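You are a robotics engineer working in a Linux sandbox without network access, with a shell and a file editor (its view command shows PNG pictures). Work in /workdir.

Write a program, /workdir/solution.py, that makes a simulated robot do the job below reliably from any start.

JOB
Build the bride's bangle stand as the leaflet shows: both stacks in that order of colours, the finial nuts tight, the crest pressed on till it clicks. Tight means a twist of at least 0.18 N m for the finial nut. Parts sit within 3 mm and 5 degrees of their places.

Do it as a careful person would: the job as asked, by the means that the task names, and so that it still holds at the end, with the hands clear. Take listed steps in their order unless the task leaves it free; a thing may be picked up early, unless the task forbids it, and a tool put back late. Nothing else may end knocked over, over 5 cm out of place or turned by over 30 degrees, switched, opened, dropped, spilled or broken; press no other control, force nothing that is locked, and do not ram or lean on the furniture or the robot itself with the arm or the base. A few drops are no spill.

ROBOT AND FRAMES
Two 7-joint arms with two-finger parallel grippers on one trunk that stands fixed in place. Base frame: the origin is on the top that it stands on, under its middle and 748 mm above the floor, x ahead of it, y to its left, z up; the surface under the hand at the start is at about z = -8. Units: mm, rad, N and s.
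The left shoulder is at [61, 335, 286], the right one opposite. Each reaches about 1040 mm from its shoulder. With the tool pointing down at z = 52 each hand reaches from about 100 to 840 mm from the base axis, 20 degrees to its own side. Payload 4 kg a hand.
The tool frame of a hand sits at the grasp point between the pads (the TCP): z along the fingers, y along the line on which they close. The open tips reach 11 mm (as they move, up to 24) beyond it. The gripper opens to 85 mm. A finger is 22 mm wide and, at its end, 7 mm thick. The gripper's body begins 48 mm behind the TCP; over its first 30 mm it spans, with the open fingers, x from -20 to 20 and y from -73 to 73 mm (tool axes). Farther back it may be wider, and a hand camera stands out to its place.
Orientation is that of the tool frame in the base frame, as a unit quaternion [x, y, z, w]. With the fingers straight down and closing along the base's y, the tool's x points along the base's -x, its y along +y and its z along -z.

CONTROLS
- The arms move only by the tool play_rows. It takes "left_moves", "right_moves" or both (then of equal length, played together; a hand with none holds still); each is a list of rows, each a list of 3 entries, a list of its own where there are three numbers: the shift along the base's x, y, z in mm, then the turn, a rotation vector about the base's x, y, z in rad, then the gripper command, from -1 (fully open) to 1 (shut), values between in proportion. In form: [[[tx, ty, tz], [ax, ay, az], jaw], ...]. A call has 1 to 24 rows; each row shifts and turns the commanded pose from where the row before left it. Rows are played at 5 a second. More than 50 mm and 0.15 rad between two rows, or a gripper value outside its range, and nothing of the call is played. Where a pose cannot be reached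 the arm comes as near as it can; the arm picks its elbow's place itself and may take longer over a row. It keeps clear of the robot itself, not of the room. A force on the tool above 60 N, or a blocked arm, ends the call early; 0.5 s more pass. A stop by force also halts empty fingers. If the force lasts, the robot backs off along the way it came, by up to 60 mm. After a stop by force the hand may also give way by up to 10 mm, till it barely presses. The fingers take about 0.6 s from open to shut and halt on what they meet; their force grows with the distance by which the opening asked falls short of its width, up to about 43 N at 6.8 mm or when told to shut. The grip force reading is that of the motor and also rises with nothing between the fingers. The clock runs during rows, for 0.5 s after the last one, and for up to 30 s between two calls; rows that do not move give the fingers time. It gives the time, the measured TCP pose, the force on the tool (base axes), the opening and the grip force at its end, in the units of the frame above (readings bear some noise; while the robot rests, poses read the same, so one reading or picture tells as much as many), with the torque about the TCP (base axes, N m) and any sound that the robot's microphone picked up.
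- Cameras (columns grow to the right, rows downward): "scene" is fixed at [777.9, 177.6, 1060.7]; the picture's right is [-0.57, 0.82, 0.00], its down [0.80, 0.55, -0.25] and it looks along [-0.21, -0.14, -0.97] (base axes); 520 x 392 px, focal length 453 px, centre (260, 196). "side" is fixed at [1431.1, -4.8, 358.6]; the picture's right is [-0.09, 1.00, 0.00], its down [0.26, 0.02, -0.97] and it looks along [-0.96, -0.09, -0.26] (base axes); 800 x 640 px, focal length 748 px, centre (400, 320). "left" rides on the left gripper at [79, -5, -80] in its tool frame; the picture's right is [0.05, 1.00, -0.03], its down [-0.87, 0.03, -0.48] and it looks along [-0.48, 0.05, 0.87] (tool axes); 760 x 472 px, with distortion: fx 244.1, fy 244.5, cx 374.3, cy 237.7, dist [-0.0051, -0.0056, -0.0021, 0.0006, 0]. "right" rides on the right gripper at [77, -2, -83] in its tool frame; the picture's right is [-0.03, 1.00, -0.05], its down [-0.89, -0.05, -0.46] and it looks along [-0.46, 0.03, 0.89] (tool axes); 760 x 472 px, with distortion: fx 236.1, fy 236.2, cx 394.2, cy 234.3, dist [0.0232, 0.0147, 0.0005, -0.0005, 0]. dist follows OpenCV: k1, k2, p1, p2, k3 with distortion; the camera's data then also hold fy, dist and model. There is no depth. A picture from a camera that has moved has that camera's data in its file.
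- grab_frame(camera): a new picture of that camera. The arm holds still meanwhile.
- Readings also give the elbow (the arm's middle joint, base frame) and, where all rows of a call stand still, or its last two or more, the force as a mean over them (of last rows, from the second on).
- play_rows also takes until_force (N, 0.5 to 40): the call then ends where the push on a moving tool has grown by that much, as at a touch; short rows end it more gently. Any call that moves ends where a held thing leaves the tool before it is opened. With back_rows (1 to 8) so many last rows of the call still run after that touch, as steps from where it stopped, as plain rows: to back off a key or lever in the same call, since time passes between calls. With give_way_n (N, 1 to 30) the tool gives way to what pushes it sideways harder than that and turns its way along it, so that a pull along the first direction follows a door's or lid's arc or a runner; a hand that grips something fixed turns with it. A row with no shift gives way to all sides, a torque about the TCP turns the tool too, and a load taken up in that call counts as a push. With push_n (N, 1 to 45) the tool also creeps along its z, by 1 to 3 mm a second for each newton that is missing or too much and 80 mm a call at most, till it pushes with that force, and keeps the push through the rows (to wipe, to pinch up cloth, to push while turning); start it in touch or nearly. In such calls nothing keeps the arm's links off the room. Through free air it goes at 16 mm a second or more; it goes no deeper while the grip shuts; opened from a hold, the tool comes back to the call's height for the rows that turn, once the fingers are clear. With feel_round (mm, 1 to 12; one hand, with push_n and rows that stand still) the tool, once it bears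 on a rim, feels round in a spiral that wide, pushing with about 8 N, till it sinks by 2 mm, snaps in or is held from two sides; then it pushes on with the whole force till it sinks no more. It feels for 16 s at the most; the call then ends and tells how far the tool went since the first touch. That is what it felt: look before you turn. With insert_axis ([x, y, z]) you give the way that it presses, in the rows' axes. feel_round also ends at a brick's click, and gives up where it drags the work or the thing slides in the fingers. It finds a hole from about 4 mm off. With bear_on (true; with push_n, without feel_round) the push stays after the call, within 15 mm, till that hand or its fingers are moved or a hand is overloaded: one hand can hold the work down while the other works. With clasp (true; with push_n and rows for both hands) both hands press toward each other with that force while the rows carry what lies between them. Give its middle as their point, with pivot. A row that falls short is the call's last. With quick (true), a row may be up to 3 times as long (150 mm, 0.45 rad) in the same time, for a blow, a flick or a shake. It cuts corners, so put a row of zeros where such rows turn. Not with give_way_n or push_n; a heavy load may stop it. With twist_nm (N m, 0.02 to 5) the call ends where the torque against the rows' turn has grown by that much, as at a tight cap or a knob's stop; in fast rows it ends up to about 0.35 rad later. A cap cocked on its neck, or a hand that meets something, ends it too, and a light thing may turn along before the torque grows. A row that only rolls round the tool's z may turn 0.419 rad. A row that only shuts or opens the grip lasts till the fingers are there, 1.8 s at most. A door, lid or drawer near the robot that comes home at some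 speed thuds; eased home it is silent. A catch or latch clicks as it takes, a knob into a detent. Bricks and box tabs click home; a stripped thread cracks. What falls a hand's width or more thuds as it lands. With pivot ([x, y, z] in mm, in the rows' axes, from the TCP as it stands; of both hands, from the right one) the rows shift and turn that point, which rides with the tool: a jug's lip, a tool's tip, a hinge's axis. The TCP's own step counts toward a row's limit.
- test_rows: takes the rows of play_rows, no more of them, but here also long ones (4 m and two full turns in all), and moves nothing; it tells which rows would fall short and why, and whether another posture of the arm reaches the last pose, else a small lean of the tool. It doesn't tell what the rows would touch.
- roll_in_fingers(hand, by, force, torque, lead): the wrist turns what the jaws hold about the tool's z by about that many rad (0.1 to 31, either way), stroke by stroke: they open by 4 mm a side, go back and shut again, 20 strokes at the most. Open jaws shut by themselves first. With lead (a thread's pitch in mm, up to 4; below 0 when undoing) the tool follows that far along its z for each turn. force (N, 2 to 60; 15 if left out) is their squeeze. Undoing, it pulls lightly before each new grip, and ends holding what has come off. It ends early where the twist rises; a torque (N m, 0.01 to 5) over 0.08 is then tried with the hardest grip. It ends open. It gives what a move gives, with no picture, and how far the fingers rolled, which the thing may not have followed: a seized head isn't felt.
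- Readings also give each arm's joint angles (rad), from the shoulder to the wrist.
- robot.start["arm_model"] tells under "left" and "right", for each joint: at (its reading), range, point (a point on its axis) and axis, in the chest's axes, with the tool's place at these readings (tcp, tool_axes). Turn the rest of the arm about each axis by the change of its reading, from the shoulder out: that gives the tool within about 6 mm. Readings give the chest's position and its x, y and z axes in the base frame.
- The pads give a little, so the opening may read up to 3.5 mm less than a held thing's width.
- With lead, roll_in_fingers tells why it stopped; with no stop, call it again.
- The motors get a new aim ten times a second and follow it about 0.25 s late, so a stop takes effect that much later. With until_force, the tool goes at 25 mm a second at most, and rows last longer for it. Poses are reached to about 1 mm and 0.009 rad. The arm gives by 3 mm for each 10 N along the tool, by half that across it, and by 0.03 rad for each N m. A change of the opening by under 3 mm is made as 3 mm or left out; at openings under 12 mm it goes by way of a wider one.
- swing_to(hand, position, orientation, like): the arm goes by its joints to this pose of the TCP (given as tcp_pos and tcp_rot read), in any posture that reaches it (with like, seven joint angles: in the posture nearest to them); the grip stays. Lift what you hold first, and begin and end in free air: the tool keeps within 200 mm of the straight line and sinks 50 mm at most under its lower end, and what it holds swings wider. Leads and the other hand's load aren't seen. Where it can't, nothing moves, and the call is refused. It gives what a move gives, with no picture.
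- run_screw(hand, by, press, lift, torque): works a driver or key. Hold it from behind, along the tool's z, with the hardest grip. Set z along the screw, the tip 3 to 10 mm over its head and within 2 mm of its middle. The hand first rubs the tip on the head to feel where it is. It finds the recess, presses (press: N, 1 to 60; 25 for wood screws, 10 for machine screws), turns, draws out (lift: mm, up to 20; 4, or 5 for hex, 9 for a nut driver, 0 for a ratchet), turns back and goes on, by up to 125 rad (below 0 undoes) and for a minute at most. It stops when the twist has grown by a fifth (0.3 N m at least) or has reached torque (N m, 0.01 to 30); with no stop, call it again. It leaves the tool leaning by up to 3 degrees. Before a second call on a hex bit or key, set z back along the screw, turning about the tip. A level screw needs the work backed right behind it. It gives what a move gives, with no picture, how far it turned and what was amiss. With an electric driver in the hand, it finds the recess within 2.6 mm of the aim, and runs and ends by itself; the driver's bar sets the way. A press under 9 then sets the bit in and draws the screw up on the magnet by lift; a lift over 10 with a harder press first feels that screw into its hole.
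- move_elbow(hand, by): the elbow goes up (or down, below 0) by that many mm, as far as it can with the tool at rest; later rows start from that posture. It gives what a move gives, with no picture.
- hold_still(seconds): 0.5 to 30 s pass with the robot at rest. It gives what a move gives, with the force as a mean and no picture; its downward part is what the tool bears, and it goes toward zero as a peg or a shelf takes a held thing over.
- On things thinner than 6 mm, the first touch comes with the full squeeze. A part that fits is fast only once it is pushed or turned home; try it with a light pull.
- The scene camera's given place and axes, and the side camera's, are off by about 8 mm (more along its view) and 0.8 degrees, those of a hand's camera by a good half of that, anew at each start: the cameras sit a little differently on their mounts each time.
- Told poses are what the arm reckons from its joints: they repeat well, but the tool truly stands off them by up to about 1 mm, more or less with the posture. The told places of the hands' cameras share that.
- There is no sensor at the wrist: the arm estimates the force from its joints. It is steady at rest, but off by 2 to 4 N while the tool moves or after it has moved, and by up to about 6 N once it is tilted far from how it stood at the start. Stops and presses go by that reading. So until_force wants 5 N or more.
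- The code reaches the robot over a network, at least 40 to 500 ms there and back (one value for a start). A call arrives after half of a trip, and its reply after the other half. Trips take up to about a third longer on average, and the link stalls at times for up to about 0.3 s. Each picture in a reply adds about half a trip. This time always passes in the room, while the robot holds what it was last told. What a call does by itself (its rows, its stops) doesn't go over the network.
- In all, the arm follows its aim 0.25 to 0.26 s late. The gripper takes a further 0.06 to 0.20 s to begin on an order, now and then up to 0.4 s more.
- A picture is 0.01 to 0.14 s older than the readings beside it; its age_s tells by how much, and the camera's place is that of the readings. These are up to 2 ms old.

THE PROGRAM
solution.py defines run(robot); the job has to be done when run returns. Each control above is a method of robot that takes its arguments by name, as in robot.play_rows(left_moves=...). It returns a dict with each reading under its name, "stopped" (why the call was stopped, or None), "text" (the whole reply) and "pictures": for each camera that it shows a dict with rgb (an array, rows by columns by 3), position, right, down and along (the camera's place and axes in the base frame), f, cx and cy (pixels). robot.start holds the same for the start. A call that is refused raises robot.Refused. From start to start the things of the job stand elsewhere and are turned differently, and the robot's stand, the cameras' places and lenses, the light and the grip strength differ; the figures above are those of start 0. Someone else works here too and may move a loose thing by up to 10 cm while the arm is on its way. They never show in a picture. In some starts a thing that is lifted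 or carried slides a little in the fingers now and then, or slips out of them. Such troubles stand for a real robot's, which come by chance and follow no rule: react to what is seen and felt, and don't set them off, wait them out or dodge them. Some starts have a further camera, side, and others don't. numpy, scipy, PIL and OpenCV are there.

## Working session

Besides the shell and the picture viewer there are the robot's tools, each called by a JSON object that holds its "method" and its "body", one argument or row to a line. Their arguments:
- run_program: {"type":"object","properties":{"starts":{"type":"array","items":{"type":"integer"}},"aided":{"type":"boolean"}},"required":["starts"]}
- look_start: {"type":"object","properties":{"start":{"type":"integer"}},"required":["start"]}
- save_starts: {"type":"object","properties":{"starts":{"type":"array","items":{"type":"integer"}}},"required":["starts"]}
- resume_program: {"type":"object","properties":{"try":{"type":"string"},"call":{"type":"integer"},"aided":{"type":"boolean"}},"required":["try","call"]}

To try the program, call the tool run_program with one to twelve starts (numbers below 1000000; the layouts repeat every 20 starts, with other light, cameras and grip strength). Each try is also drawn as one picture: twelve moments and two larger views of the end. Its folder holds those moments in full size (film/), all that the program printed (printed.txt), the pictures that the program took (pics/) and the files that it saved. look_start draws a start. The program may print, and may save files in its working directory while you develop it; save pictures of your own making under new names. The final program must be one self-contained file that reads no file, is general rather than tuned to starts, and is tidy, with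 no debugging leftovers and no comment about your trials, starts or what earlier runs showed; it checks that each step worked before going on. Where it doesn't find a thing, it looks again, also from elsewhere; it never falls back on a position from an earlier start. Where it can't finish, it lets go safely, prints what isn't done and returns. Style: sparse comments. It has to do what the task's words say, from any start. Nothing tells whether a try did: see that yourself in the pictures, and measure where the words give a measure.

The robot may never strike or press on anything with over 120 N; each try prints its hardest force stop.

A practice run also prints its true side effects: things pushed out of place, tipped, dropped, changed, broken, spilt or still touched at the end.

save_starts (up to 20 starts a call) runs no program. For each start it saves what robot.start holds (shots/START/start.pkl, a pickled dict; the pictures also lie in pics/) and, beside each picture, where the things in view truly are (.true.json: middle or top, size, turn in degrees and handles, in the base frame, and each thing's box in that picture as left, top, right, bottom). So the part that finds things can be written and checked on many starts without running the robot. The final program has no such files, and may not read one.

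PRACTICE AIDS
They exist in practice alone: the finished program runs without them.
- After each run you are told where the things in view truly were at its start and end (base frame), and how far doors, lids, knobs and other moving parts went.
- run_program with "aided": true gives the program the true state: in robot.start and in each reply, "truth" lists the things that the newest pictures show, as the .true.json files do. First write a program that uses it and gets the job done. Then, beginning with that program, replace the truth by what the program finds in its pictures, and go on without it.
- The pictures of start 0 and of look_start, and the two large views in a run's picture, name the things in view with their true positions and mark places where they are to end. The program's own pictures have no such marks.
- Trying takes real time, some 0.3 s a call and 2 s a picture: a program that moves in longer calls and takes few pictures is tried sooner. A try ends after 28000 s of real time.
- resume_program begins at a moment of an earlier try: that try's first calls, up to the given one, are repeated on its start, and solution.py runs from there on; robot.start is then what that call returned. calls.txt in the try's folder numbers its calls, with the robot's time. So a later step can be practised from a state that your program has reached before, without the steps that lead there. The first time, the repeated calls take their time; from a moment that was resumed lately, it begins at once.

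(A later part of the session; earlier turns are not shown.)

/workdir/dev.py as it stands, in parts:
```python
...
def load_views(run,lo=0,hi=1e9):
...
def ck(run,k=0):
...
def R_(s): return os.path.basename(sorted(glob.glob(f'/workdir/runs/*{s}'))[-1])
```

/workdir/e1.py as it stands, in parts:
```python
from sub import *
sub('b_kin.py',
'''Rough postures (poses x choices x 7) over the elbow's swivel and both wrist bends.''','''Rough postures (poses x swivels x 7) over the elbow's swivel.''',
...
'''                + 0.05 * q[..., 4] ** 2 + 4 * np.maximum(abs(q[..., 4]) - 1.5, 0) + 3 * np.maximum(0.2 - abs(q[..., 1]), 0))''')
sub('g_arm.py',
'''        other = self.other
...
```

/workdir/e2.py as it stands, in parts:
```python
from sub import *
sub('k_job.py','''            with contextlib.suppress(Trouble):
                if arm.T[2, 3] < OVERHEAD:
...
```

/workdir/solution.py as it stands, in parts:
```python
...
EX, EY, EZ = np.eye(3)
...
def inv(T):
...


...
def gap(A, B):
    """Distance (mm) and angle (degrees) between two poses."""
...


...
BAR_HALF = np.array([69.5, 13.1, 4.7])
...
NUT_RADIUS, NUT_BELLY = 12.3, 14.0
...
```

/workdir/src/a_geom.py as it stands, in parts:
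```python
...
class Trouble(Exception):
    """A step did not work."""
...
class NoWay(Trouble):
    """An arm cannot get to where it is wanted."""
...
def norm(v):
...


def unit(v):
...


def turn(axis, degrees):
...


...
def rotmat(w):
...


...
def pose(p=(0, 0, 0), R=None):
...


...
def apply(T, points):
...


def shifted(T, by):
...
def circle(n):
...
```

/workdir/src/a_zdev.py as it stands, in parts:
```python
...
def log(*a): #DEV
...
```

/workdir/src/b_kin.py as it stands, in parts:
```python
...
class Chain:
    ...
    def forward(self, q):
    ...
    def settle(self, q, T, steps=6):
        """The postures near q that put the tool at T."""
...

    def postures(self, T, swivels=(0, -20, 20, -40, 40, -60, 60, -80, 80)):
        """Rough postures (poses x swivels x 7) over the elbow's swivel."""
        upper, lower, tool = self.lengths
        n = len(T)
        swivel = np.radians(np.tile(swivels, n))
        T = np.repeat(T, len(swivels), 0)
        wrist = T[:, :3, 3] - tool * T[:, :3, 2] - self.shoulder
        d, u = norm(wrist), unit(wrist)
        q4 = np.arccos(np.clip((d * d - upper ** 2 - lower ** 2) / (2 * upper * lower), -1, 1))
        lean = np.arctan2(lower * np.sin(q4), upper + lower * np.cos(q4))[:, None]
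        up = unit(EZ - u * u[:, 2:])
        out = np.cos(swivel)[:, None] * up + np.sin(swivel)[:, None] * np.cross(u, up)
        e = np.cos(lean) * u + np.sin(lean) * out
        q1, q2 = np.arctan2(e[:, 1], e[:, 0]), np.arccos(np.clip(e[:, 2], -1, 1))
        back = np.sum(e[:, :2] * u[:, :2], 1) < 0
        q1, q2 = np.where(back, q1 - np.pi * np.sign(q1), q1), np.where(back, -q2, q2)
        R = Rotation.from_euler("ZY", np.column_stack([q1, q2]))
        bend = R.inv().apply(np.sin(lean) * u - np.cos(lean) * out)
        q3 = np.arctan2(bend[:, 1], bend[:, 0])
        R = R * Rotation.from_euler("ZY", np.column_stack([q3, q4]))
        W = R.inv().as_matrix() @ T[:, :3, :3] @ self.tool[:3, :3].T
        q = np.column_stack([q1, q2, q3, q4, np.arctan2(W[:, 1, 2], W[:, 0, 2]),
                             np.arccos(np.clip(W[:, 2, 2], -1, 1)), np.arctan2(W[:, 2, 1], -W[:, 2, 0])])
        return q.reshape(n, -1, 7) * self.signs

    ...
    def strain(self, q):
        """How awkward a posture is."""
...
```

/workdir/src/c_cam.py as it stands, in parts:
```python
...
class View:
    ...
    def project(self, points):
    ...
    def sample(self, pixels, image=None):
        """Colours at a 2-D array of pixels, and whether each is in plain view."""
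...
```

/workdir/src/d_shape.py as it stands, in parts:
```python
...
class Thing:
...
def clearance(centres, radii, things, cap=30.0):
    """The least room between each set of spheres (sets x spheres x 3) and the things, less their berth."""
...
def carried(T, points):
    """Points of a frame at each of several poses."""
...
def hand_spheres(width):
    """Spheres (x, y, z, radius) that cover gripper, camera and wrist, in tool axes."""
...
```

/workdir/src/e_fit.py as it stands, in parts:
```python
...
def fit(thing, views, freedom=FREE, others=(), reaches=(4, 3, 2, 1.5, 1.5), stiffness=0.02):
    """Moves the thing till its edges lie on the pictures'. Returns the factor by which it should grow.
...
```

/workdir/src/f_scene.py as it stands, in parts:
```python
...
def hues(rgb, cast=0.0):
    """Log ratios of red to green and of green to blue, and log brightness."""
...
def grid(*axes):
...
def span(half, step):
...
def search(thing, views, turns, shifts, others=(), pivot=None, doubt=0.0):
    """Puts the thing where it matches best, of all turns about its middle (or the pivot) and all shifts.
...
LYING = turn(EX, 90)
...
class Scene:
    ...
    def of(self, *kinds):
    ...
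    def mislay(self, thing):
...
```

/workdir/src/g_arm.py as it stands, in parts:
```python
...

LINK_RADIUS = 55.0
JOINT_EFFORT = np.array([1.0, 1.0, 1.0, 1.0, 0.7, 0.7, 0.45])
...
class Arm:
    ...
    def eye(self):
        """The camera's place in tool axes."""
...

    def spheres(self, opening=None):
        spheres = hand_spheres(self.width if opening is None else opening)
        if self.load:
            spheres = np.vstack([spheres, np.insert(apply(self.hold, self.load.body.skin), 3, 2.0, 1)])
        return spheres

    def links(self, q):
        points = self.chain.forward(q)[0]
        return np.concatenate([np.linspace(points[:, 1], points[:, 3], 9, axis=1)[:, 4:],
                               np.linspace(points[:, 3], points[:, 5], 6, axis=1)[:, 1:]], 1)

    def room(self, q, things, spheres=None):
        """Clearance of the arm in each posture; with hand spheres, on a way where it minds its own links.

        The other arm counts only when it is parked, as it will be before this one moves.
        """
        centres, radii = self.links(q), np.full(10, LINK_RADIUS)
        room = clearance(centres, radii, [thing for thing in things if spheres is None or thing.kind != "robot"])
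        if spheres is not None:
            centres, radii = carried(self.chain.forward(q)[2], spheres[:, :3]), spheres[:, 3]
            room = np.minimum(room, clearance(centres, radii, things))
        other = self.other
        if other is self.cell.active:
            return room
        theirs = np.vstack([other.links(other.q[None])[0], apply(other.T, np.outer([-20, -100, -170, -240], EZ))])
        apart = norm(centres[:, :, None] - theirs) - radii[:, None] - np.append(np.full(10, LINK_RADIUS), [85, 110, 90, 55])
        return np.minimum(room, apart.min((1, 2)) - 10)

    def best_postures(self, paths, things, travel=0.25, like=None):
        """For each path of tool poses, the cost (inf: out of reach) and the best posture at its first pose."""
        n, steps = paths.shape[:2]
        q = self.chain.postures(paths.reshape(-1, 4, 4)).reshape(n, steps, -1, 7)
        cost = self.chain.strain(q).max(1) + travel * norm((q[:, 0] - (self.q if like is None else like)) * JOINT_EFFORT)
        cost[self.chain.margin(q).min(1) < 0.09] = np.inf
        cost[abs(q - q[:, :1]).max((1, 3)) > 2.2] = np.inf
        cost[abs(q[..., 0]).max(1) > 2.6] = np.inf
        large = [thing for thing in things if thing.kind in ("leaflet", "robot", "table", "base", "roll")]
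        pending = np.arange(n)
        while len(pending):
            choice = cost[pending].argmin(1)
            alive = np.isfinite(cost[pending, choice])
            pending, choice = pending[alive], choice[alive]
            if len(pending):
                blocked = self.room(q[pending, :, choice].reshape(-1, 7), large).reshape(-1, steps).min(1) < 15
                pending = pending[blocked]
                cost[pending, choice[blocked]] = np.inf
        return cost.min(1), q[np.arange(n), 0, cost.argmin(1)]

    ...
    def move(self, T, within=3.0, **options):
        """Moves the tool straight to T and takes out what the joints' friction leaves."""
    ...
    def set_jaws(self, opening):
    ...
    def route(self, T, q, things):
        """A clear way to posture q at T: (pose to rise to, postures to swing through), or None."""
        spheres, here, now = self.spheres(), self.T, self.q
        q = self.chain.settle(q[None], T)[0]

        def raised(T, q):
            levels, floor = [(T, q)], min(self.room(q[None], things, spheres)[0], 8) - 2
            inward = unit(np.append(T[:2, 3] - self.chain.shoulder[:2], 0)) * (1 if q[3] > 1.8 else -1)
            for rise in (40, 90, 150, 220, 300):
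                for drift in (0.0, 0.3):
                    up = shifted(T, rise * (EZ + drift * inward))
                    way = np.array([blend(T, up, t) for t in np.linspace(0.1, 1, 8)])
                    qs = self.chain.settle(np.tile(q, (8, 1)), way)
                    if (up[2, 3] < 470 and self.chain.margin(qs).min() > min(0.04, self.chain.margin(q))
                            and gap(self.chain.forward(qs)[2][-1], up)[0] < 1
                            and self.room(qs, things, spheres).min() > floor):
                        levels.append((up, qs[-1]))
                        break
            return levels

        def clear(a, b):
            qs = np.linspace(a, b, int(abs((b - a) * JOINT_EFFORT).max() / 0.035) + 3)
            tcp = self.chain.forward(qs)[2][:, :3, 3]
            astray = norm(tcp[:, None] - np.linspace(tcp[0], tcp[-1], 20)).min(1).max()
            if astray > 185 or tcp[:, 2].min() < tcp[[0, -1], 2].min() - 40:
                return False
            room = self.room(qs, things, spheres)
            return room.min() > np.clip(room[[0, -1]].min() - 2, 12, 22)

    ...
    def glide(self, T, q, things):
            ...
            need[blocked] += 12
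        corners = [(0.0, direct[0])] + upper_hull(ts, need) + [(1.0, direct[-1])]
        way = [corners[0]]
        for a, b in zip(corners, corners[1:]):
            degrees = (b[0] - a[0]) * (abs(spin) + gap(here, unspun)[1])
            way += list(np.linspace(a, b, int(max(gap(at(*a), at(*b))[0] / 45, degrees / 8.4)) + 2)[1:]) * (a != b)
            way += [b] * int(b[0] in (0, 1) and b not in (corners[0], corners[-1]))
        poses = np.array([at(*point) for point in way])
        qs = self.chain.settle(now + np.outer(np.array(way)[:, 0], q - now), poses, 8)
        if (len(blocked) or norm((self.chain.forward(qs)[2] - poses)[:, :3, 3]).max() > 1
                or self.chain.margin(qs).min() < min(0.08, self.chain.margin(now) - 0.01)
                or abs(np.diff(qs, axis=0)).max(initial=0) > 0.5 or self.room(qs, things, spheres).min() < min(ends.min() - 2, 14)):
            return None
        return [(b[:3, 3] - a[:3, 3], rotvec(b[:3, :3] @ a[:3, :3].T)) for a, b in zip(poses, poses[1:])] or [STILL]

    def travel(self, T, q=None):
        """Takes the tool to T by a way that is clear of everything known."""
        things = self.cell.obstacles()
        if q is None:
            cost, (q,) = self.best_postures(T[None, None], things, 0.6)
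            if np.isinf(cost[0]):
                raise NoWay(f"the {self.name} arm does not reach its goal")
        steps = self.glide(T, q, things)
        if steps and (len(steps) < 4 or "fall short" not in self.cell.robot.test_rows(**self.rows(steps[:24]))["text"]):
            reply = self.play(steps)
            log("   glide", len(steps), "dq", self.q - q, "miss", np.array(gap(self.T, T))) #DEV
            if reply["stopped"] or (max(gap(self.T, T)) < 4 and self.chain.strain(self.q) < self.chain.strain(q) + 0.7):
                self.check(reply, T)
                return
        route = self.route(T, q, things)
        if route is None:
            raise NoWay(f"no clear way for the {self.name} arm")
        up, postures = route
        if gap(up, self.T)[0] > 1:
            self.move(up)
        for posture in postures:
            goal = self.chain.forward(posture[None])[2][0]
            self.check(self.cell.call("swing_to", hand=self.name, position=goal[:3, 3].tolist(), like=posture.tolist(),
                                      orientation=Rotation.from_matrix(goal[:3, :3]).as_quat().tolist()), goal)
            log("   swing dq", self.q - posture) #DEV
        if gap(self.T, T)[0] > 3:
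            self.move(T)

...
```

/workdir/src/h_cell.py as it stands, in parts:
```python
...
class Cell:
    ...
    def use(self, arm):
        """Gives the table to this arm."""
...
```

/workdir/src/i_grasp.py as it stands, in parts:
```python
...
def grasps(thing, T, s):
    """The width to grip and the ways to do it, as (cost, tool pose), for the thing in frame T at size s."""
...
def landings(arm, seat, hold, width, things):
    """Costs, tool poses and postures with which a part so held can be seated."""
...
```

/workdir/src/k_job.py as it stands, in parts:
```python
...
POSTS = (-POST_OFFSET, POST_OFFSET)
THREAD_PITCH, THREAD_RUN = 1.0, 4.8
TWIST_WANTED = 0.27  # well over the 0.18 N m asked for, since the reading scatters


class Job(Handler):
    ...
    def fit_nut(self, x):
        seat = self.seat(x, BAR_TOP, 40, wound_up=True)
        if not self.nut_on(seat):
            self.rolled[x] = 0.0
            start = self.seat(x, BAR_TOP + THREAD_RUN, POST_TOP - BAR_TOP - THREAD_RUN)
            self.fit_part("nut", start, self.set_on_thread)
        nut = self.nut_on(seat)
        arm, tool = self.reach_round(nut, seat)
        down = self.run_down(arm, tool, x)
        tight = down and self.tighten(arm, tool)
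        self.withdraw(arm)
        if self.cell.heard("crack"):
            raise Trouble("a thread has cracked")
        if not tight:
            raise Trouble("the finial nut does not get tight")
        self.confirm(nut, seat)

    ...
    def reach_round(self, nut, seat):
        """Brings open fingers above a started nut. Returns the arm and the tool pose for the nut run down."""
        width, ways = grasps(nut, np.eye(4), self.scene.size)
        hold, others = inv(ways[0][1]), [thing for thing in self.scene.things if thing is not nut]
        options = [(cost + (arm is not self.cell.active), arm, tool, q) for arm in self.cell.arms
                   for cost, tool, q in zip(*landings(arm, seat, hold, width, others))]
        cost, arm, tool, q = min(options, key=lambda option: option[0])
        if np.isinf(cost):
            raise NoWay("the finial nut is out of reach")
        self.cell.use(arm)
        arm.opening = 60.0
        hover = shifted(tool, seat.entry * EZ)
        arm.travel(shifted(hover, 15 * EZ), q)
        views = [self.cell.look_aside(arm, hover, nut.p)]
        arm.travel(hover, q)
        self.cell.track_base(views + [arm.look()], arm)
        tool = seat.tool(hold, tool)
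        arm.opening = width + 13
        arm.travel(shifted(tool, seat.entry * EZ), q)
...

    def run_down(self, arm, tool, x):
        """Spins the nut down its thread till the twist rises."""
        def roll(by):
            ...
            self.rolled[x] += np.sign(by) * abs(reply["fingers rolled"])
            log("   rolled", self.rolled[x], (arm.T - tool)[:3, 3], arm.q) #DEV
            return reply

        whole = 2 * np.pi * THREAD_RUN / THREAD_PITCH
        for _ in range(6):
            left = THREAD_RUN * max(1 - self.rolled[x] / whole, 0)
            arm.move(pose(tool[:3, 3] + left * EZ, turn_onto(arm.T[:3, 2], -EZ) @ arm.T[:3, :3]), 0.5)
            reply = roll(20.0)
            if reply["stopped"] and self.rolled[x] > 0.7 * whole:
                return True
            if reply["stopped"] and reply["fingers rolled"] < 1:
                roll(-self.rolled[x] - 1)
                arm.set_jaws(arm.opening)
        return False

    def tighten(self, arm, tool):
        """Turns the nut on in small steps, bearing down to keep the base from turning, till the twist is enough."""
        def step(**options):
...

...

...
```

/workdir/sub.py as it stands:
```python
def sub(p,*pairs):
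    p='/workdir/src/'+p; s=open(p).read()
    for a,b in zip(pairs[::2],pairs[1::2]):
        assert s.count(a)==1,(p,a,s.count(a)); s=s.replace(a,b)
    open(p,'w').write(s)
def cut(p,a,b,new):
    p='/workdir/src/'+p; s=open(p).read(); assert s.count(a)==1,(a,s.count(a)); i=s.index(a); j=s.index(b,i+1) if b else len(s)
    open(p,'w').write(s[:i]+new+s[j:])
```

```bash
cd /workdir && cat > e5.py <<'E'
from sub import *
sub('b_kin.py','''    def postures(self, T, swivels''','''    def follow(self, q, poses):
        """The postures that rows through the poses lead to: the joints move as little as they can, so the elbow drifts."""
        qs = [q]
        for T in poses:
            qs.append(self.settle(qs[-1][None], T, 3)[0])
        return np.array(qs[1:])

    def postures(self, T, swivels''')
sub('g_arm.py','LINK_RADIUS = 55.0','LINK_RADII = np.array([68.0] * 3 + [55.0] * 10)','9, axis=1)[:, 4:],','9, axis=1)[:, 1:],')
cut('g_arm.py','    def room(self, q, things','    def best_postures','''    def room(self, centres, radii, things, cap=30.0):
        """Clearance of sets of spheres. The other arm counts once it is parked, as it will be before this one moves."""
        room, other = clearance(centres, radii, things, cap), self.other
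        if other is self.cell.active:
            return room
        theirs = np.vstack([other.links(other.q[None])[0], apply(other.T, np.outer([-20, -100, -170, -240], EZ))])
        apart = norm(centres[:, :, None] - theirs) - radii[:, None] - np.append(LINK_RADII, [85, 110, 90, 55])
        return np.minimum(room, apart.min((1, 2)) - 10)

    def link_room(self, q, things, cap=30.0):
        large = [thing for thing in things if thing.kind in ("leaflet", "robot", "table", "base", "roll")
                 and norm((thing.p - self.chain.shoulder)[:2]) > 10]
        return self.room(self.links(q), LINK_RADII, large, cap)

    def hand_room(self, q, things):
        spheres = self.spheres()
        return self.room(carried(self.chain.forward(q)[2], spheres[:, :3]), spheres[:, 3], things)

    def passable(self, qs, things, least):
        """Whether the hand keeps that much room through the postures, and links and joints keep theirs."""
        links, margin = self.link_room(qs, things), self.chain.margin(qs)
        return (margin.min() > min(margin[0] - 0.01, 0.06) and links.min() > min(links[0] - 2, 12)
                and self.hand_room(qs, things).min() > least)

''')
sub('g_arm.py','''        large = [thing for thing in things if thing.kind in ("leaflet", "robot", "table", "base", "roll")]
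        pending''','        pending',
'self.room(q[pending, :, choice].reshape(-1, 7), large)','self.link_room(q[pending, :, choice].reshape(-1, 7), things)',
'''    def spheres(self, opening=None):
        spheres = hand_spheres(self.width if opening is None else opening)''','''    def spheres(self):
        spheres = hand_spheres(self.width)''',
'''        spheres, here, now = self.spheres(), self.T, self.q
        q = self.chain.settle''','''        here, now = self.T, self.q
        q = self.chain.settle''',
'min(self.room(q[None], things, spheres)[0], 8) - 2','min(self.hand_room(q[None], things)[0], 8) - 2',
'''np.linspace(0.1, 1, 8)])
                    qs = self.chain.settle(np.tile(q, (8, 1)), way)
                    if (up[2, 3] < 470 and self.chain.margin(qs).min() > min(0.04, self.chain.margin(q))
                            and gap(self.chain.forward(qs)[2][-1], up)[0] < 1
                            and self.room(qs, things, spheres).min() > floor):''','''np.linspace(0, 1, 9)])
                    qs = self.chain.settle(np.tile(q, (9, 1)), way)
                    if up[2, 3] < 470 and gap(self.chain.forward(qs)[2][-1], up)[0] < 1 and self.passable(qs, things, floor):''',
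'''            room = self.room(qs, things, spheres)
            return room.min() > np.clip(room[[0, -1]].min() - 2, 12, 22)''','''            return self.passable(qs, things, np.clip(self.hand_room(qs[[0, -1]], things).min() - 2, 12, 22))''',
'''        qs = self.chain.settle(now + np.outer(np.array(way)[:, 0], q - now), poses, 8)
        if (len(blocked) or norm((self.chain.forward(qs)[2] - poses)[:, :3, 3]).max() > 1
                or self.chain.margin(qs).min() < min(0.08, self.chain.margin(now) - 0.01)
                or abs(np.diff(qs, axis=0)).max(initial=0) > 0.5 or self.room(qs, things, spheres).min() < min(ends.min() - 2, 14)):''',
'''        qs = self.chain.follow(now, poses)
        if (len(blocked) or norm((self.chain.forward(qs)[2] - poses)[:, :3, 3]).max() > 1
                or abs(np.diff(qs, axis=0)).max(initial=0) > 0.5 or not self.passable(qs, things, min(ends.min() - 2, 14))):''',
'''            if reply["stopped"] or (max(gap(self.T, T)) < 4 and self.chain.strain(self.q) < self.chain.strain(q) + 0.7):''',
'''            both = np.array([q, self.q])
            at_ease = np.diff(self.chain.strain(both)) < 0.7 and np.diff(self.link_room(both, things, 90.0)) > -8
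            if reply["stopped"] or (max(gap(self.T, T)) < 4 and at_ease):''')
sub('k_job.py','THREAD_PITCH, THREAD_RUN = 1.0, 4.8\n','THREAD_PITCH, THREAD_RUN = 1.0, 4.8\nSTROKE = 2.8\n')
cut('k_job.py','        width, ways = grasps(nut','        self.cell.use(arm)','''        def can_roll(arm, tool, q):
            qs = arm.chain.follow(q, [tool @ pose(R=rotmat(a * EZ)) for a in np.linspace(0, STROKE, 12)])
            return arm.passable(qs, self.scene.of("leaflet", "robot"), 10)

        width, ways = grasps(nut, np.eye(4), self.scene.size)[0]
        hold, others = inv(ways[0][1]), [thing for thing in self.scene.things if thing is not nut]
        options = [(cost + (arm is not self.cell.active), arm, tool, q) for arm in self.cell.arms
                   for cost, tool, q in zip(*landings(arm, seat, hold, width, others))
                   if np.isfinite(cost) and can_roll(arm, tool, q)]
        if not options:
            raise NoWay("the finial nut is out of reach")
        _, arm, tool, q = min(options, key=lambda option: option[0])
''')
cut('k_job.py','        whole = 2 * np.pi','    def tighten','''        whole = 2 * np.pi * THREAD_RUN / THREAD_PITCH
        for _ in range(round(2 * whole / STROKE)):
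            arm.move(shifted(tool, THREAD_RUN * max(1 - self.rolled[x] / whole, 0) * EZ), 0.5)
            reply = roll(STROKE)
            if arm.width < 2 * NUT_RADIUS:
                return False
            if reply["stopped"] and self.rolled[x] > 0.7 * whole:
                break
            if reply["stopped"] and reply["fingers rolled"] < 1:
                roll(-STROKE / 2)
                arm.set_jaws(arm.opening)
        return True

''')
sub('k_job.py','"""Spins the nut down its thread till the twist rises."""','"""Spins the nut down its thread till the twist rises; False if the fingers find no nut."""',
'''        down = self.run_down(arm, tool, x)
        tight = down and self.tighten(arm, tool)
''','''        if not self.run_down(arm, tool, x):
            self.scene.mislay(nut)
            raise Trouble("the finial nut has come off its post")
        tight = self.tighten(arm, tool)
''','log("   rolled", self.rolled[x], (arm.T - tool)[:3, 3], arm.q)','log("   rolled", self.rolled[x], (arm.T - tool)[:3, 3], arm.q, arm.width)')
E
python3 e5.py && grep -n "spheres(" src/*.py | grep -v hand_spheres; cat > t20.py <<'E'
from dev import *
def contrast(bar,view,side,s):
    z=side*BAR_HALF[2]
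    fl=np.concatenate([circle(8)*r+(x,0,z) for x in (-25.25,25.25) for r in (3,5,6.5)])
    pl=grid([-39,-11,11,39],span(7,1.75),[z])
    out=[]
    for P in (fl,pl):
        c,seen=view.sample(view.project(apply(bar.T,s*P))[None]); out.append(hues(c[seen]).mean(0) if seen.mean()>.4 else np.full(3,np.nan))
    return out[0]-out[1]
for r in ('start40','start41','start42','start43','start47','start49'):
    run=R_(r); S,d=ck(run,14); V=load_views(run,0,d['call']+12); bar=S.of('bar')[0]; rows=[]
    for n,v in V.items():
        c=unit(v.eye-bar.p)@bar.axis; D=norm(v.eye-bar.p)
        if c>.3 and D<400: rows.append([D,c,*contrast(bar,v,1,S.size)])
    rows=np.array(rows); rows=rows[np.isfinite(rows[:,2])]; k=rows[:,0]<280
    print(r,k.sum(),np.percentile(rows[k,3:],[0,25,50,100],axis=0).T.ravel(),np.percentile(rows[~k,3:],[0,50,100],axis=0).T.ravel())
run=R_('start47'); S,d=ck(run,14); V=list(load_views(run,466,477).values())
t=Thing('bar',S.kit['bar'],pose((474,173,19),turn(EZ,-111)@LYING)); search(t,V,[turn(EZ,a) for a in span(4,1)],grid(span(5,1),span(5,1),span(4,2))); fit(t,V); print(t.T,t.quality)
for v in V:
    c=unit(v.eye-t.p)@t.axis; print(c,contrast(t,v,np.sign(c),S.size))
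E
python3 t20.py
```

```text
src/g_arm.py:55:    def spheres(self):
src/g_arm.py:81:        spheres = self.spheres()
src/g_arm.py:188:        spheres, here, now = self.spheres(), self.T, self.q
src/g_arm.py:279:        spheres, screens = self.spheres(), [t for t in self.cell.scene.screens() if t is not self.load and t.distance(target[None])[0] > 6]
start40 11 [0.15 0.31 0.33 0.41 0.26 0.33 0.34 0.56] [-0.02  0.32  0.36  0.2   0.41  0.51]
start41 14 [0.3  0.33 0.35 0.49 0.24 0.32 0.34 0.4 ] [0.04 0.34 0.39 0.35 0.41 0.57]
start42 11 [0.21 0.22 0.25 0.47 0.19 0.26 0.31 0.42] [0.2  0.33 0.39 0.29 0.39 0.5 ]
start43 9 [0.15 0.27 0.32 0.47 0.22 0.31 0.37 0.54] [0.39 0.39 0.39 0.45 0.45 0.45]
start47 16 [0.29 0.36 0.45 0.61 0.28 0.32 0.34 0.44] [0.14 0.34 0.42 0.21 0.35 0.52]
start49 11 [0.22 0.24 0.28 0.31 0.24 0.28 0.29 0.48] [0.21 0.24 0.28 0.34 0.36 0.37]
[[ -0.36   0.01  -0.93 473.86]
 [ -0.93  -0.     0.36 174.21]
 [ -0.     1.     0.01  18.98]
 [  0.     0.     0.     1.  ]] 0.6157965594653514
-0.22246259647958255 [-0.08  0.14  0.25]
-0.18675675581645135 [-0.08  0.13  0.2 ]
0.4050918222287057 [-0.  0. -0.]
0.4753855533385895 [-0.01  0.02 -0.01]
```

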